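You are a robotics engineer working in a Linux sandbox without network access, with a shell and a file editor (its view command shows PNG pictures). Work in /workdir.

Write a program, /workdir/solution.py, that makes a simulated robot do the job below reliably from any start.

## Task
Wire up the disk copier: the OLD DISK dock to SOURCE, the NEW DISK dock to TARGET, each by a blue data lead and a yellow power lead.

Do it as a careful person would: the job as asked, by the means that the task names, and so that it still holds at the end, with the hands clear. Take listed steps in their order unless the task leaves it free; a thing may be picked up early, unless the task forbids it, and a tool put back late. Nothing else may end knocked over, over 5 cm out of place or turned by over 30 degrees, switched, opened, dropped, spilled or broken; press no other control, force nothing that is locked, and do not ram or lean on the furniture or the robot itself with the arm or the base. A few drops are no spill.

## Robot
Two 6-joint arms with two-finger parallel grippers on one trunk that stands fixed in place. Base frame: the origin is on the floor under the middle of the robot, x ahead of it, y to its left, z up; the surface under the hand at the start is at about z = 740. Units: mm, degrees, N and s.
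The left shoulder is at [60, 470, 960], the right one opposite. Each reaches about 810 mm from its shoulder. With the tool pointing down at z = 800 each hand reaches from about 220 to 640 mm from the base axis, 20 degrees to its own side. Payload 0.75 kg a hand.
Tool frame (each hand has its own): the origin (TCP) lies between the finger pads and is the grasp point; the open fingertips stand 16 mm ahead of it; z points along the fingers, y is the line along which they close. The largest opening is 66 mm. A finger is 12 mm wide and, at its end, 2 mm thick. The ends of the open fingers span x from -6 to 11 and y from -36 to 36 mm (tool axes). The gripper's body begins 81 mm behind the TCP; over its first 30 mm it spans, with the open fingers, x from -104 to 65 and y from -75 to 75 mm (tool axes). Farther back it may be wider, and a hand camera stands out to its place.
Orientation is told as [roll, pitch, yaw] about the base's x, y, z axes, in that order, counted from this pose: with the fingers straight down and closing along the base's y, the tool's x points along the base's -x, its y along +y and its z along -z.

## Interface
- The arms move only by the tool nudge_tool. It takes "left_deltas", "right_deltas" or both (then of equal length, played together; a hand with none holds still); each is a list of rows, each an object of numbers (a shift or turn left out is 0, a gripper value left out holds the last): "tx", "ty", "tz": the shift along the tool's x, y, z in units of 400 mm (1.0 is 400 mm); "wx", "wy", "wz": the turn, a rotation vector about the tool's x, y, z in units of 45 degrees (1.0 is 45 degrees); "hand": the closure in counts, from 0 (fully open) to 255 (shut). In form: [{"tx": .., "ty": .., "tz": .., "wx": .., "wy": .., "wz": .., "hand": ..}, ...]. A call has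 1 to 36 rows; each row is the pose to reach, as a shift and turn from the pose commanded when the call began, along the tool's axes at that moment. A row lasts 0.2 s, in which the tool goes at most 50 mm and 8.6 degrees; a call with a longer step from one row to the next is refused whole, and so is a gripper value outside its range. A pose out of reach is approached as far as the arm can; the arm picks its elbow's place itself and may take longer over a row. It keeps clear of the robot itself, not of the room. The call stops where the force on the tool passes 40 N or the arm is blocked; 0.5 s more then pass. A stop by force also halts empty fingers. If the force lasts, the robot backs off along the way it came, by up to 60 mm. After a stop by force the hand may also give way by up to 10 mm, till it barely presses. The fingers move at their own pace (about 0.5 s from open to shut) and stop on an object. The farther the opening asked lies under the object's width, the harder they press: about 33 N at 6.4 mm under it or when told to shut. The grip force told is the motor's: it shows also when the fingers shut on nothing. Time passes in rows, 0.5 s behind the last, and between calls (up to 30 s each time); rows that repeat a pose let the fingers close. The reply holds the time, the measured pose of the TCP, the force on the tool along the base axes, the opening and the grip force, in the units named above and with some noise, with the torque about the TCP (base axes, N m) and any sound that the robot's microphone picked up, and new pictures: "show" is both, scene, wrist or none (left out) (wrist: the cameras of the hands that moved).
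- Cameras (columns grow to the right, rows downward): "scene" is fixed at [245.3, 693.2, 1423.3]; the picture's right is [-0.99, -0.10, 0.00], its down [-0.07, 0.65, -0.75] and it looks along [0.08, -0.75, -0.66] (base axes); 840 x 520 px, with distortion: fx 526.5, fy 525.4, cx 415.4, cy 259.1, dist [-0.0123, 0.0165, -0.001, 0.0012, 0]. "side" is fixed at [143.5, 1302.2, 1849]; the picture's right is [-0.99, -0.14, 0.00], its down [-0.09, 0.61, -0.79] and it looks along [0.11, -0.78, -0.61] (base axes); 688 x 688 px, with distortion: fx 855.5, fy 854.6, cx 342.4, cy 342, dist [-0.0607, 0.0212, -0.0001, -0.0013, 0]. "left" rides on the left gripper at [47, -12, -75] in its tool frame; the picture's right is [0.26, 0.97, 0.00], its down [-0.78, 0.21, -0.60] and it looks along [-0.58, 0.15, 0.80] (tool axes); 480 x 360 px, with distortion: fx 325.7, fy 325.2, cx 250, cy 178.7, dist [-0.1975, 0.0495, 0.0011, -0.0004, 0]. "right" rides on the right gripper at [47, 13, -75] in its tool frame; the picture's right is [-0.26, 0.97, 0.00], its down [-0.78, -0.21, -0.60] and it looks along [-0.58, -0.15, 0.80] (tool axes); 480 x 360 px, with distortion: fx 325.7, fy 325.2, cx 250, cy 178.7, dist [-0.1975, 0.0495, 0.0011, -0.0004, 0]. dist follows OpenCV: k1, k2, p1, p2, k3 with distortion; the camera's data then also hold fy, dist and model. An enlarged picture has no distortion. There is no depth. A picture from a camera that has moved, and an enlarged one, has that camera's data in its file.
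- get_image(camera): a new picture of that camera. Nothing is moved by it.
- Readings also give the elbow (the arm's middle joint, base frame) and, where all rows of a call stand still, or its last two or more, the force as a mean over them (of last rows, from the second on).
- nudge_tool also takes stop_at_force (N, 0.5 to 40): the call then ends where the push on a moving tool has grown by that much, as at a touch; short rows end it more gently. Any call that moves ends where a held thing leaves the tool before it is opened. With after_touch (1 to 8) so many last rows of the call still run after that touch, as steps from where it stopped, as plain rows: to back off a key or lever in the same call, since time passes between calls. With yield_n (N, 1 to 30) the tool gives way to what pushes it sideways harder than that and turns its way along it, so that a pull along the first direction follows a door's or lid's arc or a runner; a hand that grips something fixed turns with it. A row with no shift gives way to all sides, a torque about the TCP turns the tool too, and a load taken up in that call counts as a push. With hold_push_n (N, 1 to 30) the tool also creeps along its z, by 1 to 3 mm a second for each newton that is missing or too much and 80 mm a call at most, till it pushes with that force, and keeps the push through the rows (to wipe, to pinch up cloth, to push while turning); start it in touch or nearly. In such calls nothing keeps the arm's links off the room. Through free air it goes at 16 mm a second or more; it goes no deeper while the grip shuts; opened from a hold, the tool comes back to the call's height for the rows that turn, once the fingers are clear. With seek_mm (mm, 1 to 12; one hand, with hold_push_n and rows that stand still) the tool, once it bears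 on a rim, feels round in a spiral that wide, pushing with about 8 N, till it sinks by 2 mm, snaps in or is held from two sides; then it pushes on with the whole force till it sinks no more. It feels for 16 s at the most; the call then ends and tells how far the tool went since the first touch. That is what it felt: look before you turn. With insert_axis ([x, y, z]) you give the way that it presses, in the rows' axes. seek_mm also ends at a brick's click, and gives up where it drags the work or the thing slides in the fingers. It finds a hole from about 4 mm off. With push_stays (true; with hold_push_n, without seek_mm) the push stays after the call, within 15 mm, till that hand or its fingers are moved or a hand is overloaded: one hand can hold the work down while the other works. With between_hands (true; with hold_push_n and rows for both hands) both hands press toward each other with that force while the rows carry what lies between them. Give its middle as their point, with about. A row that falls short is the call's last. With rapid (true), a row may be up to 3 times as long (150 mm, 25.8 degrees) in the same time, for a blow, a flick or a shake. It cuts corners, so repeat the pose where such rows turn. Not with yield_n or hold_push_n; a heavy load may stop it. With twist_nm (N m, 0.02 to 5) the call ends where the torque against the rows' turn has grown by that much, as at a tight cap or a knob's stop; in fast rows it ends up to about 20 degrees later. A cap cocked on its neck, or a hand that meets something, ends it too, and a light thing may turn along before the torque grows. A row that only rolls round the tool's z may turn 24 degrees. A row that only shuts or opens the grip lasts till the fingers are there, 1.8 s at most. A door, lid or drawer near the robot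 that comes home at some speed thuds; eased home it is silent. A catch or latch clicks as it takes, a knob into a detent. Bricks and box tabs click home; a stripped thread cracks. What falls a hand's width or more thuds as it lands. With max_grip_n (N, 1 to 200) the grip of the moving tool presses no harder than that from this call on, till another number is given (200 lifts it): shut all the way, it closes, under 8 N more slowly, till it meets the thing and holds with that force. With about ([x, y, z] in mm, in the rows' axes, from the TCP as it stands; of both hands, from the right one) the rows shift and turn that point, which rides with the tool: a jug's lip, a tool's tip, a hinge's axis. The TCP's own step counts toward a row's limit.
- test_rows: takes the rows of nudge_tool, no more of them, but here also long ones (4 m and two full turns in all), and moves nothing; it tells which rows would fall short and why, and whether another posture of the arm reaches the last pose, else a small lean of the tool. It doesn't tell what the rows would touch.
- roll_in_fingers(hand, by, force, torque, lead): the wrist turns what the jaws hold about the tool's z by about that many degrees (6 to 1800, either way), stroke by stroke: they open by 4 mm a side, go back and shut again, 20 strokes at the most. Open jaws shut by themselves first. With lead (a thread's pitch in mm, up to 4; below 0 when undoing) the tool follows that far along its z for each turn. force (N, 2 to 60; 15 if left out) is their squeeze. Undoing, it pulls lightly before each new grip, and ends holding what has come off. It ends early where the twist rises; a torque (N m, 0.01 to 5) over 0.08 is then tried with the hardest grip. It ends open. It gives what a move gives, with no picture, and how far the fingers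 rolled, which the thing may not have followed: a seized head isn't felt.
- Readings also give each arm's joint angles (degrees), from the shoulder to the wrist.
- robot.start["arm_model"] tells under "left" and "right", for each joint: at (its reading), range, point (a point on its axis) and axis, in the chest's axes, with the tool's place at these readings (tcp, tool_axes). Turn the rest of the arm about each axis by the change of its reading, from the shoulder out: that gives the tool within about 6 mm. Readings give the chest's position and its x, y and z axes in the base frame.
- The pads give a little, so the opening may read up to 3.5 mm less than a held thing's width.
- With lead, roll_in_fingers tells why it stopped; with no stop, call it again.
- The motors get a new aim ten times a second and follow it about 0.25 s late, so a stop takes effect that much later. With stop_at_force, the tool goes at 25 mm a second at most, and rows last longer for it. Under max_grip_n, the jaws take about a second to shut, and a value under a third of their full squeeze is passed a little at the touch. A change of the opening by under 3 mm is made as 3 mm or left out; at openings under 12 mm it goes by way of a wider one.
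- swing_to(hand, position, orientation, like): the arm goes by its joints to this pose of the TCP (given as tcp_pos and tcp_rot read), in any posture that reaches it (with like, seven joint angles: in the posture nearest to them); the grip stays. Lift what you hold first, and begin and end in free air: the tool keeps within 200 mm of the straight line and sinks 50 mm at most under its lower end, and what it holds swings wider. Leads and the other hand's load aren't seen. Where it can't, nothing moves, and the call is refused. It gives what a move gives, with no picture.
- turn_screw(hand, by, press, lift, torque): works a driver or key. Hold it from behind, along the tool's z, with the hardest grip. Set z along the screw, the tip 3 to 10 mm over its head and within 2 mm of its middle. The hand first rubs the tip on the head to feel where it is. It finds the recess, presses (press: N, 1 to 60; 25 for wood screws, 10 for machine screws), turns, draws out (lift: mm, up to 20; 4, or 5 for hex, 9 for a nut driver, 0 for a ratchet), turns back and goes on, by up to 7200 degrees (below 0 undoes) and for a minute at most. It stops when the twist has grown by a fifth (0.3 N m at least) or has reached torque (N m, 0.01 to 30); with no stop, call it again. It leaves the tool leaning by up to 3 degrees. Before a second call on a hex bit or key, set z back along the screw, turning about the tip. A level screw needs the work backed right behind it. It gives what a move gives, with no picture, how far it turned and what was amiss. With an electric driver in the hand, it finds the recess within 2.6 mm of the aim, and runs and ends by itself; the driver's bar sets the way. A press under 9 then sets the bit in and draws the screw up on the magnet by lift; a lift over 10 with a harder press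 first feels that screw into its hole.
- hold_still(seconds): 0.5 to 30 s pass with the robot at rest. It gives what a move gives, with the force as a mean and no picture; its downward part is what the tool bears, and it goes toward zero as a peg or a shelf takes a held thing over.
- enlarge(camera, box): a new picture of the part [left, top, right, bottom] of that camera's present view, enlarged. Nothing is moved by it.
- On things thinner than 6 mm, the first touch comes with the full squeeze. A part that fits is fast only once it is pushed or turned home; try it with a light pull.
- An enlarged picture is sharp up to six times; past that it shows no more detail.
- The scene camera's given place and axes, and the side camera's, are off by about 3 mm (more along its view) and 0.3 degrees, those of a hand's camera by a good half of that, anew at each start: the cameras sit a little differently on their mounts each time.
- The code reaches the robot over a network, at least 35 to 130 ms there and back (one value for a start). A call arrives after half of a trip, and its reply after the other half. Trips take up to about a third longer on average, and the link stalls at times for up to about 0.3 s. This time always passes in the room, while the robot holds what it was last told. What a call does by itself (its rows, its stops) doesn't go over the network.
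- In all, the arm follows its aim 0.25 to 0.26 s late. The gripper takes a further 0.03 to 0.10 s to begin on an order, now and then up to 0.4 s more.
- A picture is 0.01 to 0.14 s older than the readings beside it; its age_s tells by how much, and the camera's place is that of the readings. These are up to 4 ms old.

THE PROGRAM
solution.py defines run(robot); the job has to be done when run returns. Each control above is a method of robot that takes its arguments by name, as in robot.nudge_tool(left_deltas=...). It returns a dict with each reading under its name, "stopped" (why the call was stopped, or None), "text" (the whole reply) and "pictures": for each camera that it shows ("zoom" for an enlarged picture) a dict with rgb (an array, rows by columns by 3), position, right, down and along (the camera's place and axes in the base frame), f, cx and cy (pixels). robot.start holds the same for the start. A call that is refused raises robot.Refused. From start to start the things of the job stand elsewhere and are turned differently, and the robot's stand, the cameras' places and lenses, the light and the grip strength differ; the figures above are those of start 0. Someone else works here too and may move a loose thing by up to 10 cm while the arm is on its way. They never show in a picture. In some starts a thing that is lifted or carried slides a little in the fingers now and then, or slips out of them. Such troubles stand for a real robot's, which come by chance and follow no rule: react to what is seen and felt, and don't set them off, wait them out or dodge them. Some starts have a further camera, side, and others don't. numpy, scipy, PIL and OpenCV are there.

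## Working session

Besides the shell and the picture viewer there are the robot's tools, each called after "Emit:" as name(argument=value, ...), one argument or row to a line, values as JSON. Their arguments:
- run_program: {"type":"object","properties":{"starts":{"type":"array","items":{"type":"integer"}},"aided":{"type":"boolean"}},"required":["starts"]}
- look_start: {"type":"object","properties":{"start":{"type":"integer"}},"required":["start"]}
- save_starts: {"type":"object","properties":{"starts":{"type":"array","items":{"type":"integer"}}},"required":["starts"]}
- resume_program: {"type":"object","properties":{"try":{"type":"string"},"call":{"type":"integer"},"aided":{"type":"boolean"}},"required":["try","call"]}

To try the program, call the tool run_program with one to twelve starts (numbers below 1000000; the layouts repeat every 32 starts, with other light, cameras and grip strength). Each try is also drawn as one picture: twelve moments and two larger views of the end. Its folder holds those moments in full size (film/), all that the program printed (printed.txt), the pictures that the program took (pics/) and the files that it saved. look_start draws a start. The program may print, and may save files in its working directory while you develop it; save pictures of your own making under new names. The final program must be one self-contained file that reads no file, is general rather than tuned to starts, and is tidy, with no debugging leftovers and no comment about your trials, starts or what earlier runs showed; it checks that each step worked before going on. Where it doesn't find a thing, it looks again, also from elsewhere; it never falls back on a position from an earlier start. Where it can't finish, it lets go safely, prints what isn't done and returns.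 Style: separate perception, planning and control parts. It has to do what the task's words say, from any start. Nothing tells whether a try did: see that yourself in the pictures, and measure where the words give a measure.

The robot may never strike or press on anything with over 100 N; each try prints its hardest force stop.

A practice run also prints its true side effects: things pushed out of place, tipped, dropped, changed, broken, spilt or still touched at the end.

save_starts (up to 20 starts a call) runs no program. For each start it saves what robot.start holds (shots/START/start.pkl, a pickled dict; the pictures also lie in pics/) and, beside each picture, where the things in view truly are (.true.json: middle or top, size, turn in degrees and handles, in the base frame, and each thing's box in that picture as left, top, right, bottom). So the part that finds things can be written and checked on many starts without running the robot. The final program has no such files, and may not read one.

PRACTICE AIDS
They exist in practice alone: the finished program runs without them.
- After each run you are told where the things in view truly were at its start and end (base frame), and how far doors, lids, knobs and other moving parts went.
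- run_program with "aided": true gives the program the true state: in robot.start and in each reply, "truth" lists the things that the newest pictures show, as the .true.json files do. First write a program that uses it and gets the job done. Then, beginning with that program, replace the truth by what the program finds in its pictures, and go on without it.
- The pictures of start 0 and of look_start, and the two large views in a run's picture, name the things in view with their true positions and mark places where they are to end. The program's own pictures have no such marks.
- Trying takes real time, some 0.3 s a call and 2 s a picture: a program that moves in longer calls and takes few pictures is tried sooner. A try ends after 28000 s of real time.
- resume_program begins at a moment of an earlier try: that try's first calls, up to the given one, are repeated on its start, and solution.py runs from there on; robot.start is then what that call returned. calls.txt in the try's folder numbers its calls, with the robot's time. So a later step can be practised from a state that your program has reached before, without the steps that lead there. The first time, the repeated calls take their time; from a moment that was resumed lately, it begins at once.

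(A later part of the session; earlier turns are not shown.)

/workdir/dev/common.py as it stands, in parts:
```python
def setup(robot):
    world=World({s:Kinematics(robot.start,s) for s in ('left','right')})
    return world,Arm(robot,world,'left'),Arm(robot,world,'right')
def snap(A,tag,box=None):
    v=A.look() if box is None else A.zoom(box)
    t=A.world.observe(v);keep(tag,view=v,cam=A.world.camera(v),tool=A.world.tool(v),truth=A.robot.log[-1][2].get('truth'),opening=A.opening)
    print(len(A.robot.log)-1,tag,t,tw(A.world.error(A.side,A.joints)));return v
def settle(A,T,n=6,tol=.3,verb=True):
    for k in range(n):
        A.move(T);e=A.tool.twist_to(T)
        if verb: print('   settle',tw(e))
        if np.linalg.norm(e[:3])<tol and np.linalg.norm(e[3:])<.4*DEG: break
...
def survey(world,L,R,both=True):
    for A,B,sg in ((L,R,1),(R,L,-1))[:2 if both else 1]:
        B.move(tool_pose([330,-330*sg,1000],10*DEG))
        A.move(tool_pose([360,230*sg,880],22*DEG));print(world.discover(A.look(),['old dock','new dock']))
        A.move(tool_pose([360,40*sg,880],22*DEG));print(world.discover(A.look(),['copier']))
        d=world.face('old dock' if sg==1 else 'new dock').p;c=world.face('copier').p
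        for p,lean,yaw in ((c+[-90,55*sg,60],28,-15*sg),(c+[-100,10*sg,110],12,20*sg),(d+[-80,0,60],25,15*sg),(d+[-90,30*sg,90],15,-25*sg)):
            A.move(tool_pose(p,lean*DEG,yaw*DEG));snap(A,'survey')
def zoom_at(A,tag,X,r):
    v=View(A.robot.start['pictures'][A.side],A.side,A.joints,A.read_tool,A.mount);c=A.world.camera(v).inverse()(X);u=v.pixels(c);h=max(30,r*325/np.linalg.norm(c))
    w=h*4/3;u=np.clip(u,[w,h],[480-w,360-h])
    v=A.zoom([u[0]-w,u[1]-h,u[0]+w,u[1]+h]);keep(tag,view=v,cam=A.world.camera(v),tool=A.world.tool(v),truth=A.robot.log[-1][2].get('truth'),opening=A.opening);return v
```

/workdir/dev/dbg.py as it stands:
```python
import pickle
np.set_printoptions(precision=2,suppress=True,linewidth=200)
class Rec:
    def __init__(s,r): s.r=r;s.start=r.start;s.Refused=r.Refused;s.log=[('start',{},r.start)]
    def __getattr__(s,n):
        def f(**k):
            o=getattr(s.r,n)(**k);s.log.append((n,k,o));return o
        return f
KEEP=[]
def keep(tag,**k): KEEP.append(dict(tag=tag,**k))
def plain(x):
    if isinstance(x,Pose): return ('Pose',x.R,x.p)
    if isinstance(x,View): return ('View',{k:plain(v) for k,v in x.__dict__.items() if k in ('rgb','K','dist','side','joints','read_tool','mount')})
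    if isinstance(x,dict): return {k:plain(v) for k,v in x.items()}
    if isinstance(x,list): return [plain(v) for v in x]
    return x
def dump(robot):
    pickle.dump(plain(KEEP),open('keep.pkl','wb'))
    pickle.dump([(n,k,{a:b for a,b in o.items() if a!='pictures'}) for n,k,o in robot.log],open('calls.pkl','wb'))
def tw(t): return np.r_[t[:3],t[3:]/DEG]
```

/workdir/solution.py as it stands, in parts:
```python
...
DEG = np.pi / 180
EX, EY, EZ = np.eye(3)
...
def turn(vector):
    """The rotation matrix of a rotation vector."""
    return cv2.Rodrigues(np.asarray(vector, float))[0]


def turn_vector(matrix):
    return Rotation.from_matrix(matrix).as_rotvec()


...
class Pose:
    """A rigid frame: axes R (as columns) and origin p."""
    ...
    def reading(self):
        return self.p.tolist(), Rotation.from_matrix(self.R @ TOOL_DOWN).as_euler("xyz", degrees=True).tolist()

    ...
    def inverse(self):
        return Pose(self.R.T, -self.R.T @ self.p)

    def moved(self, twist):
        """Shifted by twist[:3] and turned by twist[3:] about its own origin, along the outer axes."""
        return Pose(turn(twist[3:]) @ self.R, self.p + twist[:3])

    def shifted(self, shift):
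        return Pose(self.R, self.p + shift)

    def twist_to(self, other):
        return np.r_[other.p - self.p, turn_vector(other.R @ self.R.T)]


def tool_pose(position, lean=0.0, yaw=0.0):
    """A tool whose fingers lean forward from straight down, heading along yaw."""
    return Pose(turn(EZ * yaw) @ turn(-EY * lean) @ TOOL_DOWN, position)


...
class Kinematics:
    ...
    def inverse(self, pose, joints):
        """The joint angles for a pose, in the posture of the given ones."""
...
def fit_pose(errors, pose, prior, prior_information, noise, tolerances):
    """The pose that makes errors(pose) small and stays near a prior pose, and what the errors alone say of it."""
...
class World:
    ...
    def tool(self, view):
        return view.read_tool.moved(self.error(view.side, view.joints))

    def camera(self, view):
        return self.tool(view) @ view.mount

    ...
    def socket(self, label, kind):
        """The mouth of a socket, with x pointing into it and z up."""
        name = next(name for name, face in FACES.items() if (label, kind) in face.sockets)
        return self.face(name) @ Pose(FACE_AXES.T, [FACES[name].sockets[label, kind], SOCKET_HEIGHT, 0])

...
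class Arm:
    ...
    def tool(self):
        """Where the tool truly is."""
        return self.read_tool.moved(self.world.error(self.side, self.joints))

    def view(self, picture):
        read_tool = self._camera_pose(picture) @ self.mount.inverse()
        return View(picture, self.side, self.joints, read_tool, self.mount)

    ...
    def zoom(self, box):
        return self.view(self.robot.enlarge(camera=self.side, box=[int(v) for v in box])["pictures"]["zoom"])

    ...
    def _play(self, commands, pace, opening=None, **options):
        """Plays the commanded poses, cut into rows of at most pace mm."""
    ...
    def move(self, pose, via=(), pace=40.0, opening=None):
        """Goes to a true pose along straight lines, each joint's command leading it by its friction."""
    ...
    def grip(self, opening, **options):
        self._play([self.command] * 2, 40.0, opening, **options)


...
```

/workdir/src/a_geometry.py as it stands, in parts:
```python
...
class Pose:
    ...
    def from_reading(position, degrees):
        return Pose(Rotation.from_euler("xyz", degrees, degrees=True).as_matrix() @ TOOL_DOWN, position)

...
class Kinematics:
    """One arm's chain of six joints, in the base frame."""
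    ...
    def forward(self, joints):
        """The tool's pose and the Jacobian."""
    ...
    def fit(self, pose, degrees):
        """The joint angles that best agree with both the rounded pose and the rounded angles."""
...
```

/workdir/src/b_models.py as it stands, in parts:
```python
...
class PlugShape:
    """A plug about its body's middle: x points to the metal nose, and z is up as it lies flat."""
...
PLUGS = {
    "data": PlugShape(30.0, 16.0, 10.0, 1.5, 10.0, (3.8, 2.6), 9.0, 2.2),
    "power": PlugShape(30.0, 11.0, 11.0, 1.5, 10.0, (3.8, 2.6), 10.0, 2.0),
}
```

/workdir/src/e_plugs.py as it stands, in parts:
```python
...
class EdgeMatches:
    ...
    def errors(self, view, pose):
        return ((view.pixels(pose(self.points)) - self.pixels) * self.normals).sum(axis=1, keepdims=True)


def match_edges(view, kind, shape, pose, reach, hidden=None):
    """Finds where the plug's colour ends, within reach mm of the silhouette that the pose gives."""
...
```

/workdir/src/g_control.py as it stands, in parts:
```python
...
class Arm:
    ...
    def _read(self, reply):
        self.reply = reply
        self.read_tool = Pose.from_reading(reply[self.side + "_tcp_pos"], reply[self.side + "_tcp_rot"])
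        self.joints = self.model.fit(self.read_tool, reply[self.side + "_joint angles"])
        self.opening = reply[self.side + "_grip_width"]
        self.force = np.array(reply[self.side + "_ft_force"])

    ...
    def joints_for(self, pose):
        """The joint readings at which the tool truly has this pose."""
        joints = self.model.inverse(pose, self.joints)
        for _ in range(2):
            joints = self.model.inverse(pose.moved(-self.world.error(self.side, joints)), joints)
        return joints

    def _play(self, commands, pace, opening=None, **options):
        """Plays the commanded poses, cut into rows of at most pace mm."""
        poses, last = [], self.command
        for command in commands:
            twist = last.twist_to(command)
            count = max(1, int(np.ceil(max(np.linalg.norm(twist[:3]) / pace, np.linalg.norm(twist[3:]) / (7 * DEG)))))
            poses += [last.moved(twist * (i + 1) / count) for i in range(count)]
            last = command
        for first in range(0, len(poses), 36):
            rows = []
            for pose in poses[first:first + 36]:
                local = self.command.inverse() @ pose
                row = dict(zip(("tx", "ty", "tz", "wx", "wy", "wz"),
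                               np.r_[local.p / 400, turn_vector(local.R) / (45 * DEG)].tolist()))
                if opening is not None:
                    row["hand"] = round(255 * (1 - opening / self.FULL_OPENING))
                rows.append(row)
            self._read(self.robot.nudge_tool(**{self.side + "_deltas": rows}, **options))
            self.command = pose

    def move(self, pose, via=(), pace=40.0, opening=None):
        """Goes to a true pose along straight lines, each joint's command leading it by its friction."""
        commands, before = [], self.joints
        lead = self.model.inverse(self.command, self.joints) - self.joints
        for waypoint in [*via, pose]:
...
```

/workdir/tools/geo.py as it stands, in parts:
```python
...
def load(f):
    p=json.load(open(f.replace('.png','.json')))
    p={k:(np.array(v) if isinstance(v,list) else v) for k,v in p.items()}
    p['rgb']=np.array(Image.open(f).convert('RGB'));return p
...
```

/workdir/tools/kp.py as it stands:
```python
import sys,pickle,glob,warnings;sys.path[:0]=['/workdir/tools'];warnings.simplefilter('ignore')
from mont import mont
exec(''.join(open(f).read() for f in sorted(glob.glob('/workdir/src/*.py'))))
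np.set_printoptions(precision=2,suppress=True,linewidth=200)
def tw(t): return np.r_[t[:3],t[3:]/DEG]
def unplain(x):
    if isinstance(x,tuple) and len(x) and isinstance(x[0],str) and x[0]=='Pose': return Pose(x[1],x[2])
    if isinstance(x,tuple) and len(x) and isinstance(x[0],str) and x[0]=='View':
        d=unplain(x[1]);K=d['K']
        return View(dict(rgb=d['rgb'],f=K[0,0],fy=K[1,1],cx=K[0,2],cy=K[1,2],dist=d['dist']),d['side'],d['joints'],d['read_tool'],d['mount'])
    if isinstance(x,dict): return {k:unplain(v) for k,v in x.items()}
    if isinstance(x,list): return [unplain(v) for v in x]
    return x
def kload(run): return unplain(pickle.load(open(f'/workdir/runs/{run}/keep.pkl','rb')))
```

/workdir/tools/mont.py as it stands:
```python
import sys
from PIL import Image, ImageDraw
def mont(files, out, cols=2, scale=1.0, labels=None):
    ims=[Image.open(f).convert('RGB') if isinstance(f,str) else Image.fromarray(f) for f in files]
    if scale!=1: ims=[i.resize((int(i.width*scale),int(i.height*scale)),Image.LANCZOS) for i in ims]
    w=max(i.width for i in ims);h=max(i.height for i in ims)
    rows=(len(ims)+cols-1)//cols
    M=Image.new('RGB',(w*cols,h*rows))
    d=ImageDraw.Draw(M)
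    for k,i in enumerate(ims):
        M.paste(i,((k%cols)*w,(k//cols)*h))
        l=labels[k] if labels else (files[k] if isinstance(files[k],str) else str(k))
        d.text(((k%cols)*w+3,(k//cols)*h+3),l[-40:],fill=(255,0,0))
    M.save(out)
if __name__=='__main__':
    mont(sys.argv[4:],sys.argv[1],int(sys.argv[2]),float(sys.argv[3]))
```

View /workdir/view/a.png

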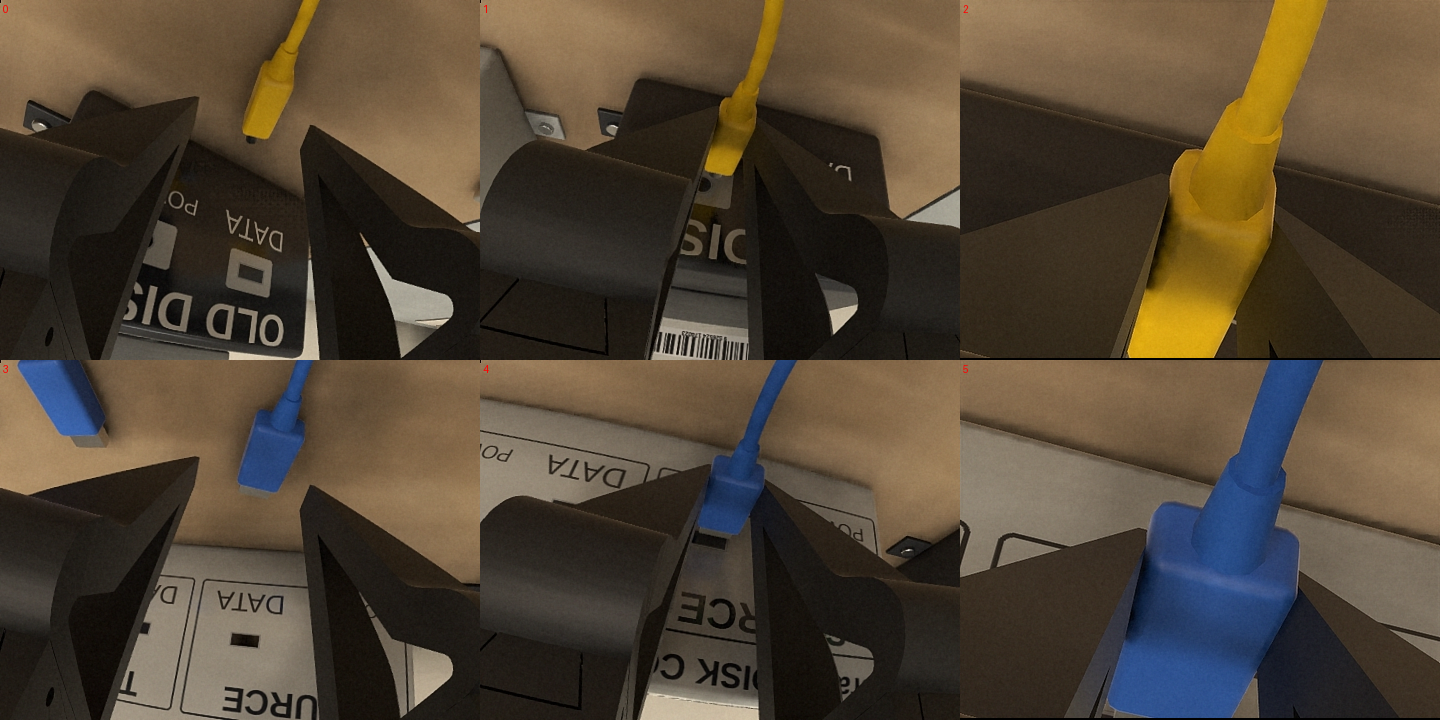

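```bash
cd /workdir; python3 - <<'E'
import re
s=open('src/b_models.py').read()
s=s.replace('PlugShape(30.0, 16.0, 10.0, 1.5, 10.0, (3.8, 2.6), 9.0, 2.2)','PlugShape(30.0, 16.0, 10.0, 2.0, 10.0, (4.0, 2.85), 9.0, 2.2)')
s=s.replace('PlugShape(30.0, 11.0, 11.0, 1.5, 10.0, (3.8, 2.6), 10.0, 2.0)','PlugShape(30.0, 11.0, 11.0, 2.0, 10.0, (4.2, 2.6), 10.0, 2.0)')
open('src/b_models.py','w').write(s)
E
cat >> src/e_plugs.py <<'E'
def track_plug(view, kind, prior, covariance, reaches, hidden=None):
    """Fits a plug's silhouette, beginning at a prior pose in the camera's axes; also tells the share that fits."""
    pose, prior_information = prior, np.linalg.inv(covariance)
    scale = view.K[0, 0] / np.linalg.norm(prior.p)
    for reach in reaches:
        matches = match_edges(view, kind, PLUGS[kind], pose, reach, hidden)
        if matches is None:
            return prior, 0.0
        tolerance = max(0.7, 0.25 * scale)
        pose, _, _ = fit_pose(lambda p: matches.errors(view, p), pose, prior, prior_information, 1.5 * tolerance,
                              np.geomspace(max(reach * scale, tolerance), max(reach * scale / 4, tolerance), 4))
    return pose, (np.abs(matches.errors(view, pose)) < 1.5 * tolerance).sum() / matches.sought


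E
cat >> dev/common.py <<'E'
def cov(cam,p,r):
    B=np.kron(np.eye(2),cam.R.T);return B@np.diag(np.r_[p,np.array(r)*DEG]**2)@B.T
def pick(A,kind,P,lean=25*DEG):
    world=A.world;sh=PLUGS[kind]
    W=Pose(turn(EZ*(P[2]+90)*DEG),[P[0],P[1],740+sh.height/2])
    def G(W):
        g=tool_pose([0,0,0],lean,np.arctan2(W.R[1,0],W.R[0,0]));g.p=W.p-g.R@[0,0,12.5];return g
    A.move(G(W).shifted(EZ*25),via=[G(W).shifted(EZ*90)],opening=40)
    v=zoom_at(A,'pre',W.p,26);cam=world.camera(v)
    p,q=track_plug(v,kind,cam.inverse()@W,cov(cam,[5,5,3],[.3,.3,6]),(7,4,2,1,.7));W=cam@p
    print('table',W.p,turn_vector(W.R)/DEG,q)
    settle(A,G(W),3,.8,False);A.grip(0);t=A.tool
    H=t.inverse()@W;H=Pose(turn(EY*turn_vector(H.R@turn(EY*np.pi))[1])@turn(EY*np.pi),H.p*[1,0,1]);print('grip',A.opening,H.p,turn_vector(H.R@turn(EY*np.pi))/DEG)
    H=inhand(A,kind,H,'shut');A.move(G(W).shifted(EZ*45-W.R[:,0]*15),pace=20)
    return inhand(A,kind,H,'up')
def inhand(A,kind,H,tag):
    v=A.zoom([165,65,325,185]);keep(tag,view=v,cam=A.world.camera(v),tool=A.world.tool(v),H=H,kind=kind);m=A.mount;sh=PLUGS[kind];P0=m.inverse()@H
    def hidden(pts):
        l=H.inverse()(m(pts));return (l[:,1]*np.sign(m.p[1])>sh.width/2-2)&(l[:,0]>-12)
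    p,q=track_plug(v,kind,P0,cov(m,[2,1.5,2],[.7,3,.7]),(4,2,1,.6),hidden);H=m@p
    print(tag,H.p,turn_vector(H.R@turn(EY*np.pi))/DEG,'tip',H(sh.tip),'q %.2f'%q);return H
E
cat > dev/e7.py <<'E'
def main(robot):
    world,L,R=setup(robot);survey(world,L,R,False)
    for kind,P,lab in (('power',[466,224,-64],'OLD DISK'),('data',[433,28,-108],'SOURCE')):
        H=pick(L,kind,P);sh=PLUGS[kind];TIP=H@Pose(p=sh.tip)
        S=world.socket(lab,kind)
        L.move(S.shifted(-EX*20)@TIP.inverse(),pace=25);snap(L,'s20');H=inhand(L,kind,H,'s20h');TIP=H@Pose(p=sh.tip);S=world.socket(lab,kind)
        for k in range(8):
            L.move(S.shifted(-EX*3)@TIP.inverse());e=S.twist_to(L.tool@TIP);print('  ',tw(e))
            if np.abs(e[1:3]).max()<.5:break
        snap(L,'s3');S=world.socket(lab,kind)
        for k in range(16):
            L._play([L.command.shifted(EX*(2 if k<6 else 3))],40);e=S.twist_to(L.tool@TIP)
            print(k,tw(e),L.force,L.reply['stopped'],L.reply.get('sound'),(L.model.inverse(L.command,L.joints)-L.joints)/DEG)
            if abs(L.force[0])>30 or L.reply['stopped']:break
        print(L.reply['text'][:900])
        snap(L,'in');inhand(L,kind,H,'inh')
        L.move(L.tool);L.grip(30);snap(L,'open');L.move(L.tool.shifted(EZ*30-EX*20));snap(L,'after');L.move(L.tool.shifted(EZ*60-EX*40))
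E
cat src/*.py dev/dbg.py dev/common.py dev/e7.py > solution.py
```

```text
(no output)
```

Emit:
run_program(
  starts=[0],
  aided=true,
)

```text
start 0: the program ran to its end; ended at 81 s after 97 calls; force stops 2, the hardest at 48 N; side effects: none; picture: runs/009_start0/film.png
truly, at the start (base frame, mm): blue data lead middle [314.0, -1.0, 744.0]; blue data plug middle [433.0, 28.0, 745.0], turned -108.0 degrees; blue data plug middle [395.0, -88.0, 745.0], turned -103.0 degrees; blue data lead middle [310.0, -107.0, 743.0]; blue data plug middle [405.0, -36.0, 745.0], turned -92.0 degrees; blue data plug middle [422.0, -165.0, 745.0], turned -87.0 degrees; yellow power lead middle [345.0, 232.0, 743.0]; yellow power plug middle [414.0, 332.0, 745.0], turned -64.0 degrees; yellow power plug middle [466.0, 224.0, 745.0], turned -64.0 degrees; yellow power lead middle [248.0, -289.0, 742.0]; yellow power plug middle [331.0, -200.0, 745.0], turned -73.0 degrees; yellow power plug middle [366.0, -315.0, 745.0], turned -73.0 degrees
truly, at the end (base frame, mm): blue data lead middle [343.0, 2.0, 744.0]; blue data plug middle [484.0, 27.0, 745.0], turned -98.0 degrees; blue data plug middle [395.0, -88.0, 745.0], turned -102.0 degrees; blue data lead middle [310.0, -107.0, 743.0]; blue data plug middle [405.0, -36.0, 745.0], turned -92.0 degrees; blue data plug middle [422.0, -165.0, 745.0], turned -87.0 degrees; yellow power lead middle [351.0, 232.0, 743.0]; yellow power plug middle [413.0, 332.0, 745.0], turned -66.0 degrees; yellow power plug middle [477.0, 223.0, 745.0], turned -66.0 degrees; yellow power lead middle [248.0, -289.0, 742.0]; yellow power plug middle [331.0, -200.0, 745.0], turned -73.0 degrees; yellow power plug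 middle [366.0, -315.0, 745.0], turned -73.0 degrees
36]
3 [ 0.76 -1.29 -0.68  0.07  0.29 -0.1 ] [-8.4  9.3  2.7] None None [-2.41  3.3  -2.27 -1.3  -4.54 -0.45]
4 [ 0.73 -1.47 -0.92  0.24  0.49 -0.  ] [-9.5  9.2  3.8] None None [-2.55  3.39 -2.43 -1.39 -4.74 -0.53]
5 [ 0.8  -2.06 -1.26  0.32  0.7  -0.05] [-12.2  11.8   4.8] None None [-2.71  3.46 -2.57 -1.45 -4.88 -0.63]
6 [ 0.65 -2.6  -1.97  0.59  1.01 -0.11] [-15.1  13.4   5.6] None None [-2.95  3.54 -2.75 -1.54 -5.22 -0.65]
7 [ 1.02 -2.64 -3.91  0.76  1.22 -0.13] [-15.7  14.4   6.3] None None [-3.13  3.61 -3.21 -1.52 -5.18 -0.86]
8 [ 1.24 -2.97 -6.8   0.93  1.63 -0.14] [-18.1  16.6   5.7] None None [-3.28  3.53 -3.47 -1.7  -5.25 -0.96]
9 [  2.16  -3.21 -10.78   1.27   2.04   0.04] [-19.4  18.1   5.4] None None [-3.41  3.07 -3.21 -1.86 -5.6  -1.03]
10 [  2.6   -2.98 -11.88   1.54   2.36   0.07] [-22.4  18.2   4.3] None None [-3.55  3.17 -3.52 -1.93 -5.85 -1.13]
11 [  3.53  -2.98 -14.7    1.72   2.67  -0.04] [-22.6  19.7   4.2] None None [-3.66  3.21 -4.07 -1.93 -5.62 -1.24]
12 [  4.69  -2.62 -16.94   1.9    2.88  -0.06] [-23.1  20.2   3.7] None None [-3.74  3.26 -4.54 -1.9  -5.53 -1.38]
13 [  6.3   -2.3  -20.52   2.17   3.29   0.07] [-24.1  20.6   2.3] None None [-3.77  2.92 -4.42 -2.06 -5.78 -1.41]
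14 [  8.24  -2.01 -23.03   2.35   3.6    0.06] [-26.6  23.    1.6] None None [-3.78  2.77 -4.53 -2.12 -5.86 -1.43]
15 [ 10.69  -1.8  -25.97   2.54   3.8   -0.05] [-25.5  22.8   0.4] None None [-3.77  2.66 -4.83 -2.1  -5.64 -1.38]
clock: 76.2
left_tcp_pos: [483.0, 17.0, 781.5]
left_tcp_rot: [1.3, -20.1, 3.0]
left_ft_force: [-25.5, 22.8, 0.4]
left_moment: [-0.26, -0.25, 0.3]
left_grip_width: 15.4
left_gripper_force: 33.2
left_joint angles: [52.4, 61.8, 0.0, 43.8, -19.0, 65.0, 62.3]
left_elbow: [238.0, 238.0, 1048.9]
right_tcp_pos: [328.2, -334.3, 1003.8]
right_tcp_rot: [0.7, -10.9, -0.2]
right_ft_force: [0.5, 0.5, -0.2]
right_moment: [0.0, 0.01, 0.01]
right_grip_width: 65.9
right_gripper_force: 0.0
right_joint angles: [30.0, -16.2, 0.0, 118.7, -5.2, 67.9, 31.7]
right_elbow: [36.9, -483.0, 1265.0]
left joints allow a turn about the tool's z of: [230.0, -110.0]
chest position: [-0.2, 0.2, 959.9]
chest axes: [[1.0, 0.0, 0.0004], [0.0, 1.0, -0.0003], [-0.0004, 0.0003, 1.0]]
stops so far: 2, the hardest at 48 N
90 in {'copier': 29} [-0.98  1.48 -0.73  1.47 -1.11 -2.2 ]
inh [-9.74  1.5  19.09] [ 0.35 25.18  1.07] tip [-31.45   1.04  29.3 ] q 0.26
94 open {'copier': 54} [-2.68 -0.55 -0.75  1.55 -1.07 -2.26]
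96 after {'copier': 86} [-2.57 -0.81 -0.94  1.58 -1.04 -2.29]
```

```bash
cd /workdir; grep -v -E '^(left|right|chest|clock)' runs/009_start0/printed.txt | cut -c1-170 | head -62; python3 - <<'E'
import sys;sys.path[:0]=['tools']
from kp import *
K=kload('009_start0')
S=[k for k in K if k['tag'] in('shut','s3','in')]
mont([k['view'].rgb for k in S],'view/a.png',3,1,[k['tag'] for k in S])
E
```

```text
old dock
copier
7 survey {'copier': 239} [ 0.45  0.95 -1.19  1.49 -1.26 -2.58]
9 survey {'copier': 167} [ 1.65  2.2  -1.08  1.23 -1.24 -2.27]
11 survey {'old dock': 160} [-0.62 -1.09 -0.98  1.49 -0.48 -2.76]
13 survey {'old dock': 201} [-1.25  2.91 -1.67  1.42 -0.84 -2.68]
table [467.66 229.   742.97] [ 0.07 -0.02 25.92] 0.8362068965517241
grip 9.9 [ 0.78  0.   14.71] [ 0.   25.08  0.  ]
shut [ 0.97  0.65 14.3 ] [ 0.01 24.74 -0.15] tip [-21.74   0.72  24.76] q 0.62
up [ 0.94  0.67 14.26] [ 0.05 25.07 -0.23] tip [-21.71   0.76  24.86] q 0.94
24 s20 {'old dock': 32} [-0.98  0.54 -1.39  1.59 -0.64 -2.61]
s20h [ 1.01  0.67 14.17] [ 0.09 24.96 -0.3 ] tip [-21.65   0.78  24.72] q 0.86
   [-4.79  3.48 -7.45  0.24  0.88 -0.25]
   [-4.16  1.35 -1.92  0.07  0.46 -0.02]
   [-2.51 -0.93  0.6   0.1  -0.15 -0.13]
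   [-2.55 -1.79  1.49 -0.34 -0.56  0.05]
   [-4.   -0.09 -1.86 -0.01  0.15  0.23]
   [-4.02  0.27 -1.66  0.35  0.36 -0.1 ]
   [-2.63 -0.05 -0.16  0.37 -0.03 -0.5 ]
33 s3 {'old dock': 31} [-0.78  1.15 -1.37  1.66 -0.64 -2.8 ]
0 [-1.55  1.78 -0.04  0.41 -0.01 -0.25] [ 0.   0.7 -1.8] None None [-0.37 -0.84  0.11 -0.64 -0.13  0.19]
1 [-0.55  2.46  0.46  0.33 -0.01 -0.29] [-1.3  0.9 -1.2] None None [-0.35 -0.6  -0.2  -0.66 -0.05  0.14]
2 [ 1.26  1.7   2.26  0.24 -0.03 -0.22] [-3.4  1.4 -0.8] None None [-0.42 -0.37 -0.19 -0.85 -0.16  0.23]
3 [ 1.15  1.62  2.41  0.24  0.07 -0.22] [-4.3  2.2 -1. ] None None [-0.57 -0.15 -0.52 -0.88 -0.22  0.07]
4 [ 1.11  1.49  2.61  0.33  0.27 -0.17] [-7.2  2.9 -2.3] None None [-0.73  0.06 -0.78 -1.   -0.35  0.04]
5 [ 1.28  1.11  2.31  0.41  0.47 -0.22] [-9.9  4.3  0.4] None None [-0.88  0.16 -0.95 -1.14 -0.49  0.08]
6 [ 3.46  0.59  0.96  0.42  0.58 -0.32] [-10.    5.    0.1] None None [-0.97  0.02 -0.97 -1.14 -0.48  0.07]
7 [ 5.34  0.52  0.87  0.6   0.78 -0.22] [-13.4   5.7   2.2] None None [-1.07  0.06 -0.95 -1.27 -0.81  0.04]
8 [ 6.1   0.5   0.77  0.69  0.98 -0.18] [-16.3   7.1   3.9] None None [-1.24  0.23 -1.21 -1.34 -1.   -0.05]
9 [ 6.66  0.49  0.84  0.96  1.28 -0.24] [-20.7   9.    6.7] None None [-1.42  0.41 -1.4  -1.51 -1.41  0.1 ]
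10 [ 9.26  0.65  0.74  0.96  1.28 -0.14] [-18.6   7.9   6.1] None None [-1.45  0.48 -1.56 -1.28 -1.32 -0.25]
11 [10.23  0.49  0.44  1.05  1.48 -0.19] [-23.1  10.4   8.7] None None [-1.58  0.59 -1.74 -1.45 -1.55 -0.13]
12 [10.66  0.37 -0.25  1.33  1.88 -0.26] [-26.9  11.2  10.9] None None [-1.75  0.69 -1.94 -1.64 -1.87  0.02]
13 [11.7   0.56 -1.99  1.51  2.19 -0.28] [-29.5  13.7  10.5] None None [-1.85  0.61 -2.05 -1.79 -2.1   0.09]
14 [11.33  0.74 -1.88  1.77  2.59 -0.15] [-1.3  1.9  4.9] stopped in row 1 (left hand): the force on the tool passed its limit at 40 N (the readings are from after the st
stops so far: 1, the hardest at 40 N
stopped in row 1 (left hand): the force on the tool passed its limit at 40 N (the readings are from after the s
49 in {'old dock': 40} [-1.33  0.47 -1.24  1.62 -0.66 -2.62]
inh [ 1.63  0.59 13.18] [ 0.11 23.36 -0.41] tip [-21.32   0.75  23.09] q 0.80
53 open {'old dock': 78} [-2.12  0.72 -0.85  1.44 -0.62 -2.7 ]
55 after {'old dock': 122} [-0.93  1.47 -0.69  1.33 -0.7  -2.78]
table [436.83  31.66 742.13] [  0.06  -0.09 -17.24] 1.0
grip 14.9 [-9.71  0.   21.03] [ 0.   24.51  0.  ]
shut [-9.47  0.52 19.93] [ 0.17 25.15  0.94] tip [-31.2    0.12  30.13] q 0.86
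up [-9.37  0.47 19.77] [ 0.22 25.14  1.09] tip [-31.09   0.01  29.96] q 0.99
67 s20 {'copier': 65} [-0.79  1.2  -0.88  1.48 -1.19 -2.31]
s20h [-9.44  0.47 19.88] [ 0.28 25.    1.15] tip [-31.18  -0.02  30.02] q 0.93
   [-7.54 -3.67  0.85  0.28 -0.61 -0.58]
   [-5.01 -3.25 -0.47 -0.01 -0.34 -0.09]
   [-5.51  2.84 -2.43  0.69  0.21 -0.07]
   [-4.2   0.32 -0.07  0.06  0.07 -0.05]
73 s3 {'copier': 55} [-0.78  1.33 -0.83  1.52 -1.14 -2.23]
0 [-2.5  -0.99  0.07 -0.11  0.08 -0.1 ] [-4.3  5.7  0.9] None None [-2.21  3.12 -1.82 -1.36 -4.48 -0.18]
1 [-0.9  -0.92 -0.53 -0.02  0.08 -0.05] [-5.   5.4  0.4] None None [-2.23  3.11 -1.93 -1.3  -4.44 -0.25]
2 [ 0.7  -1.25 -0.54 -0.1   0.08 -0.09] [-5.3  6.4  2.1] None None [-2.27  3.17 -2.07 -1.26 -4.34 -0.36]
3 [ 0.76 -1.29 -0.68  0.07  0.29 -0.1 ] [-8.4  9.3  2.7] None None [-2.41  3.3  -2.27 -1.3  -4.54 -0.45]
4 [ 0.73 -1.47 -0.92  0.24  0.49 -0.  ] [-9.5  9.2  3.8] None None [-2.55  3.39 -2.43 -1.39 -4.74 -0.53]
5 [ 0.8  -2.06 -1.26  0.32  0.7  -0.05] [-12.2  11.8   4.8] None None [-2.71  3.46 -2.57 -1.45 -4.88 -0.63]
6 [ 0.65 -2.6  -1.97  0.59  1.01 -0.11] [-15.1  13.4   5.6] None None [-2.95  3.54 -2.75 -1.54 -5.22 -0.65]
7 [ 1.02 -2.64 -3.91  0.76  1.22 -0.13] [-15.7  14.4   6.3] None None [-3.13  3.61 -3.21 -1.52 -5.18 -0.86]
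8 [ 1.24 -2.97 -6.8   0.93  1.63 -0.14] [-18.1  16.6   5.7] None None [-3.28  3.53 -3.47 -1.7  -5.25 -0.96]
9 [  2.16  -3.21 -10.78   1.27   2.04   0.04] [-19.4  18.1   5.4] None None [-3.41  3.07 -3.21 -1.86 -5.6  -1.03]
```

View /workdir/view/a.png

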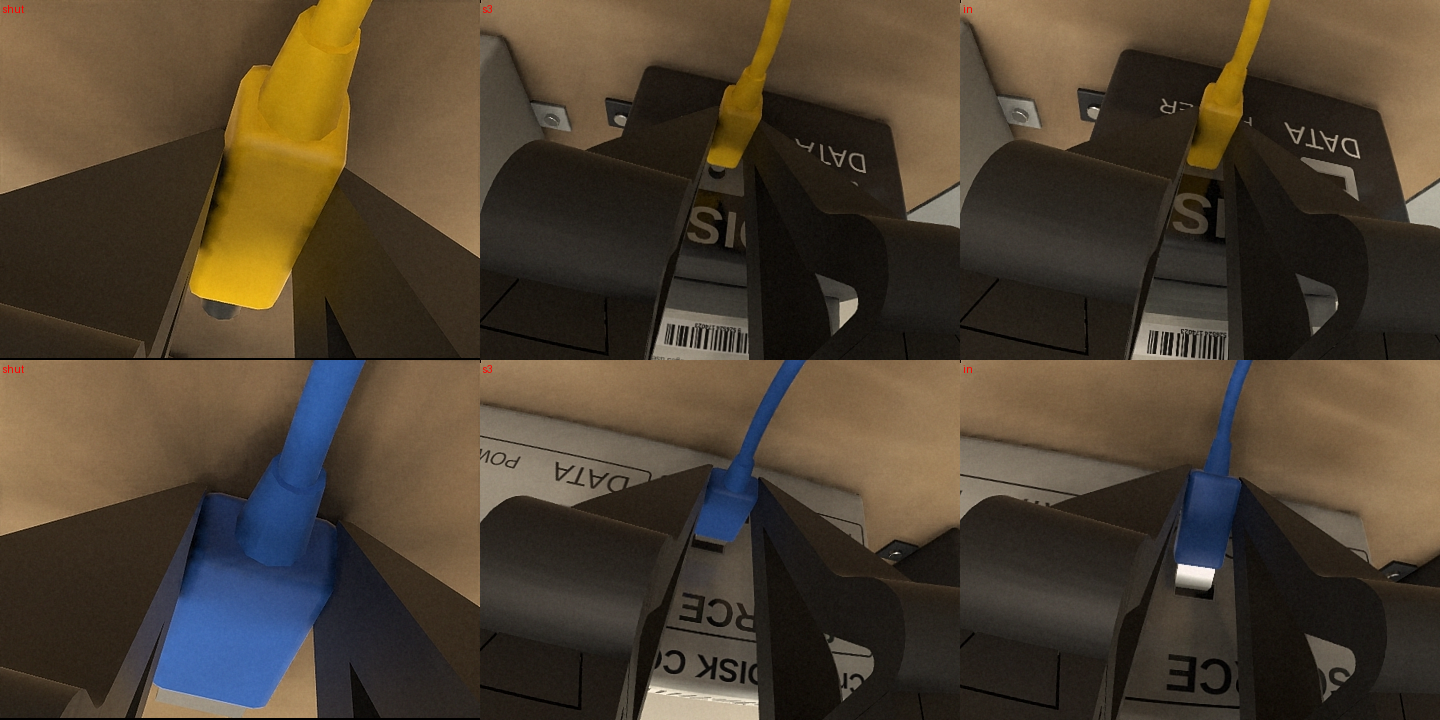

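```bash
cd /workdir; python3 - <<'E'
import pickle,numpy as np
C=pickle.load(open('runs/009_start0/calls.pkl','rb'))
for i in range(46,57):
    n,k,o=C[i];r=k.get('left_deltas')
    print(i,n,o.get('left_tcp_pos'),o.get('left_ft_force'),r and [round(r[-1][a]*400,1) for a in('tx','ty','tz')],[l for l in o['text'].split('\n') if not l.startswith(('left','right','chest','clock'))])
print(C[47][2].keys())
C=pickle.load(open('runs/006_start0/calls.pkl','rb'))
print([o['text'][:600] for n,k,o in C if n=='test_rows'])
import json
print(set(t['name'] for t in C[0][2]['truth']) if 'truth' in C[0][2] else '')
E
```

```text
46 nudge_tool [493.0, 212.2, 805.3] [-26.9, 11.2, 10.9] [-2.7, -0.1, 1.3] []
47 nudge_tool [494.1, 212.3, 803.7] [-29.5, 13.7, 10.5] [-2.7, -0.1, 1.3] []
48 nudge_tool [493.8, 212.3, 804.0] [-1.3, 1.9, 4.9] [-2.7, -0.1, 1.3] ['stops so far: 1, the hardest at 40 N', 'stopped in row 1 (left hand): the force on the tool passed its limit at 40 N (the readings are from after the stop); the commanded pose is now the measured one']
49 get_image None None None ['taken']
50 enlarge None None None ['2.87 times; it has an f, cx and cy of its own']
51 nudge_tool [476.7, 219.8, 800.2] [2.7, -2.3, -3.4] [15.3, 13.8, -7.0] ['heard: pop', 'stops so far: 1, the hardest at 40 N']
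52 nudge_tool [474.0, 225.0, 798.4] [0.4, -1.0, -2.7] [0.0, 0.0, 0.0] ['stops so far: 1, the hardest at 40 N']
53 get_image None None None ['taken']
54 nudge_tool [437.3, 214.7, 828.1] [3.4, -3.3, -1.3] [30.2, -7.5, -40.7] ['stops so far: 1, the hardest at 40 N']
55 get_image None None None ['taken']
56 nudge_tool [394.8, 207.7, 892.0] [3.0, -2.5, 0.0] [22.6, 0.3, -72.4] ['stops so far: 1, the hardest at 40 N']
dict_keys(['stopped', 'text', 'clock', 'left_tcp_pos', 'left_tcp_rot', 'left_ft_force', 'left_moment', 'left_grip_width', 'left_gripper_force', 'left_joint angles', 'left_elbow', 'right_tcp_pos', 'right_tcp_rot', 'right_ft_force', 'right_moment', 'right_grip_width', 'right_gripper_force', 'right_joint angles', 'right_elbow', "left joints allow a turn about the tool's z of", 'chest position', 'chest axes', 'truth'])
['every row is in reach']
{'yellow power lead', 'blue data plug', 'yellow power plug', 'blue data lead'}
```

```bash
cd /workdir
python3 - <<'E'
import sys;sys.path[:0]=['tools']
from kp import *
C=pickle.load(open('runs/009_start0/calls.pkl','rb'))
print([(i,l) for i,(n,k,o) in enumerate(C) for l in o['text'].split('\n') if 'heard' in l])
M=Kinematics(C[0][2],'left');rd=lambda o:Pose.from_reading(o['left_tcp_pos'],o['left_tcp_rot'])
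cmd=rd(C[0][2]);D=[]
for i,(n,k,o) in enumerate(C):
    if 'left_deltas' in k:
        r=k['left_deltas'][-1];cmd=cmd@Pose(turn(np.array([r['wx'],r['wy'],r['wz']])*45*DEG),np.array([r['tx'],r['ty'],r['tz']])*400)
        if 'now the measured' in o['text']: cmd=rd(o);continue
        q=M.fit(rd(o),o['left_joint angles']);J=M.forward(q)[1];J[:3]/=1000
        D.append(np.r_[i,(M.inverse(cmd,q)-q)/DEG,-J.T@np.r_[o['left_ft_force'],o['left_moment']]])
D=np.array(D)
for sel in ((34,47),(74,89),(0,33)):
  d=D[(D[:,0]>=sel[0])&(D[:,0]<=sel[1])]
  print(sel)
  for j in range(6):
    c=np.polyfit(d[:,1+j],d[:,7+j],1);print(j,'K Nm/deg %.2f off %.2f res %.2f'%(c[0],c[1],np.std(np.polyval(c,d[:,1+j])-d[:,7+j])),'range',d[:,1+j].min().round(2),d[:,1+j].max().round(2))
E
```

```text
[(44, 'heard: snap'), (51, 'heard: pop')]
(34, 47)
0 K Nm/deg 1.21 off 0.46 res 0.19 range -1.85 -0.35
1 K Nm/deg 1.20 off -0.73 res 0.75 range -0.84 0.69
2 K Nm/deg 3.69 off -0.62 res 0.43 range -2.05 0.11
3 K Nm/deg 1.13 off 0.66 res 0.06 range -1.79 -0.64
4 K Nm/deg 2.20 off -0.31 res 0.22 range -2.1 -0.05
5 K Nm/deg 0.30 off -0.08 res 0.04 range -0.25 0.23
(74, 89)
0 K Nm/deg 1.29 off 0.70 res 0.25 range -2.02 -0.34
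1 K Nm/deg 4.59 off -3.30 res 0.47 range -0.46 0.9
2 K Nm/deg 4.07 off 1.38 res 0.88 range -2.35 -0.67
3 K Nm/deg 1.02 off 0.10 res 0.08 range -1.8 -0.26
4 K Nm/deg 2.15 off -2.21 res 0.24 range -1.88 0.38
5 K Nm/deg 0.62 off 0.09 res 0.04 range -0.84 -0.17
(0, 33)
0 K Nm/deg 0.58 off -0.01 res 0.26 range -0.81 0.41
1 K Nm/deg 1.62 off 0.43 res 0.96 range -1.08 1.29
2 K Nm/deg 1.55 off -0.16 res 0.66 range -0.78 1.06
3 K Nm/deg -0.00 off -0.00 res 0.09 range -1.68 0.6
4 K Nm/deg -0.26 off -0.20 res 0.69 range -0.78 0.46
5 K Nm/deg 0.02 off -0.00 res 0.04 range -0.43 1.68
```

```bash
cd /workdir
python3 - <<'E'
s=open('src/g_control.py').read()
s=s.replace("""            self.command = pose

""","""            self.command = pose
            if "commanded pose is now the measured one" in self.reply["text"]:
                self.command = self.read_tool
                break

""")
open('src/g_control.py','w').write(s)
E
cat >> dev/common.py <<'E'
def extra(o): return [l for l in o['text'].split('\n') if not l.startswith(('left','right','chest','clock','stops so'))]
E
cat > dev/e8.py <<'E'
def main(robot):
    world,L,R=setup(robot);survey(world,L,R,False);rng=np.random.default_rng(0)
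    kind='data';H=pick(L,kind,[433,28,-108]);sh=PLUGS[kind];TIP=H@Pose(p=sh.tip)
    for lab in ('SOURCE','OLD DISK'):
        S=world.socket(lab,kind)
        L.move(S.shifted(-EX*30)@TIP.inverse(),pace=25)
        for back,n in ((16,1),(16,2),(16,4),(16,8),(8,1),(8,3)):
            E=[];Q=[]
            for k in range(7):
                T=S.shifted(np.r_[-8,rng.uniform(-1,1,2)])
                q1=L.joints_for(T@TIP.inverse());q0=L.joints_for(T.shifted(-EX*back)@TIP.inverse())
                lead=np.radians([.28,.85,.65,.22,.35,.4])*np.sign(q1-q0);mid=np.radians([0,-.35,.15,0,-.1,0])
                a,b=L.model.forward(q0+mid-lead)[0],L.model.forward(q1+mid+lead)[0]
                L._play([a,a,a,a]+[a.moved(a.twist_to(b)*(i+1)/n) for i in range(n)]+[b],50)
                E.append(tw(T.twist_to(L.tool@TIP)));Q.append((L.joints-q1)/DEG)
            E=np.array(E[1:]);Q=np.array(Q[1:]);print(lab,back,n,'mean',E.mean(0)[:3],'sd',E.std(0)[:3],'qsd',Q.std(0))
        print('dq',(q1-q0)/DEG,q1/DEG)
        L.move(S.shifted(-EX*30)@TIP.inverse(),pace=25)
    p,r=L.command.reading();b=L.read_tool
    L._read(robot.swing_to(hand='left',position=p,orientation=r));print(extra(L.reply),tw(b.twist_to(L.read_tool)),tw(L.read_tool.twist_to(L.command)))
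E
cat src/*.py dev/dbg.py dev/common.py dev/e8.py > solution.py
```

```text
(no output)
```

Emit:
run_program(
  starts=[0],
)

```text
start 0: the program ran to its end; ended at 221 s after 111 calls; force stops 0; side effects: source data lead a is still touched; picture: runs/010_start0/film.png
truly, at the start (base frame, mm): blue data lead middle [314.0, -1.0, 744.0]; blue data plug middle [433.0, 28.0, 745.0], turned -108.0 degrees; blue data plug middle [395.0, -88.0, 745.0], turned -103.0 degrees; blue data lead middle [310.0, -107.0, 743.0]; blue data plug middle [405.0, -36.0, 745.0], turned -92.0 degrees; blue data plug middle [422.0, -165.0, 745.0], turned -87.0 degrees; yellow power lead middle [345.0, 232.0, 743.0]; yellow power plug middle [414.0, 332.0, 745.0], turned -64.0 degrees; yellow power plug middle [466.0, 224.0, 745.0], turned -64.0 degrees; yellow power lead middle [248.0, -289.0, 742.0]; yellow power plug middle [331.0, -200.0, 745.0], turned -73.0 degrees; yellow power plug middle [366.0, -315.0, 745.0], turned -73.0 degrees
truly, at the end (base frame, mm): blue data lead middle [373.0, 124.0, 757.0]; blue data plug middle [454.0, 262.0, 793.0], turned -90.0 degrees; blue data plug middle [394.0, -65.0, 749.0], turned -167.0 degrees; blue data lead middle [310.0, -107.0, 743.0]; blue data plug middle [405.0, -33.0, 745.0], turned -92.0 degrees; blue data plug middle [422.0, -165.0, 745.0], turned -87.0 degrees; yellow power lead middle [345.0, 232.0, 743.0]; yellow power plug middle [414.0, 332.0, 745.0], turned -64.0 degrees; yellow power plug middle [466.0, 224.0, 745.0], turned -64.0 degrees; yellow power lead middle [248.0, -289.0, 742.0]; yellow power plug middle [331.0, -200.0, 745.0], turned -73.0 degrees; yellow power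 plug middle [366.0, -315.0, 745.0], turned -73.0 degrees; cover screw middle [370.0, 515.0, 752.0], turned -90.0 degrees; cover screw middle [370.0, 545.0, 752.0], turned -90.0 degrees; blue screw stand middle [370.0, 560.0, 745.0], turned -90.0 degrees; cover screw middle [370.0, 575.0, 752.0], turned -90.0 degrees
old dock
copier
7 survey {'copier': 239} [ 1.01  0.68 -1.48  1.55 -1.23 -2.55]
9 survey {'copier': 163} [ 1.34  1.4  -1.1   1.24 -1.24 -2.12]
11 survey {'old dock': 158} [-0.63 -1.08 -1.02  1.52 -0.47 -2.78]
13 survey {'old dock': 207} [-1.33  2.84 -1.7   1.41 -0.8  -2.67]
table [437.58  31.41 742.25] [  0.05  -0.08 -17.15] 0.9186991869918699
grip 14.7 [ 2.88  0.   14.58] [ 0.   25.34  0.  ]
shut [ 2.05  0.69 14.27] [-0.05 25.96  0.27] tip [-19.53   0.59  24.77] q 0.94
up [ 2.06  0.71 14.31] [-0.1  25.77  0.3 ] tip [-19.55   0.59  24.74] q 0.96
SOURCE 16 1 mean [-0.59  1.52 -2.55] sd [0.72 0.3  0.77] qsd [0.07 0.24 0.44 0.17 0.28 0.3 ]
SOURCE 16 2 mean [-0.05  1.11 -2.28] sd [0.56 0.3  0.33] qsd [0.06 0.16 0.3  0.18 0.16 0.24]
SOURCE 16 4 mean [-0.29  0.53 -1.73] sd [0.36 0.39 0.29] qsd [0.07 0.15 0.28 0.12 0.23 0.19]
SOURCE 16 8 mean [-0.7  -0.09 -1.82] sd [0.44 0.69 0.42] qsd [0.09 0.1  0.17 0.13 0.14 0.19]
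SOURCE 8 1 mean [-0.39  1.83 -1.39] sd [0.79 0.48 0.72] qsd [0.09 0.24 0.4  0.17 0.26 0.12]
SOURCE 8 3 mean [-0.89  0.54 -1.56] sd [0.77 0.51 0.3 ] qsd [0.08 0.2  0.44 0.21 0.28 0.24]
dq [-0.67  1.13 -2.25  0.46  0.75 -1.25] [ 53.39  53.52  56.69 -23.22  56.41  67.19]
OLD DISK 16 1 mean [-0.83 -0.72 -0.11] sd [0.39 0.72 0.44] qsd [0.08 0.03 0.13 0.29 0.11 0.32]
OLD DISK 16 2 mean [-1.53 -1.8  -0.6 ] sd [0.47 0.82 0.28] qsd [0.16 0.07 0.14 0.28 0.2  0.3 ]
OLD DISK 16 4 mean [-1.2  -2.25 -0.45] sd [0.43 0.23 0.28] qsd [0.03 0.06 0.12 0.28 0.17 0.27]
OLD DISK 16 8 mean [-1.43 -2.37 -0.97] sd [0.28 0.16 0.29] qsd [0.06 0.01 0.1  0.47 0.14 0.5 ]
OLD DISK 8 1 mean [-1.65 -2.25 -0.74] sd [0.75 0.53 0.17] qsd [0.15 0.09 0.23 0.54 0.2  0.62]
OLD DISK 8 3 mean [-1.75 -1.97 -0.68] sd [0.47 0.37 0.48] qsd [0.09 0.11 0.16 0.41 0.14 0.53]
dq [-0.64  0.87 -1.66  1.28  0.41 -1.92] [ 31.99  25.72 110.89 -31.81  24.88  62.51]
[] [-1.7   2.3  -1.3   0.38 -0.17  0.07] [ 1.09 -1.89  4.63 -0.33 -0.55 -0.45]
```

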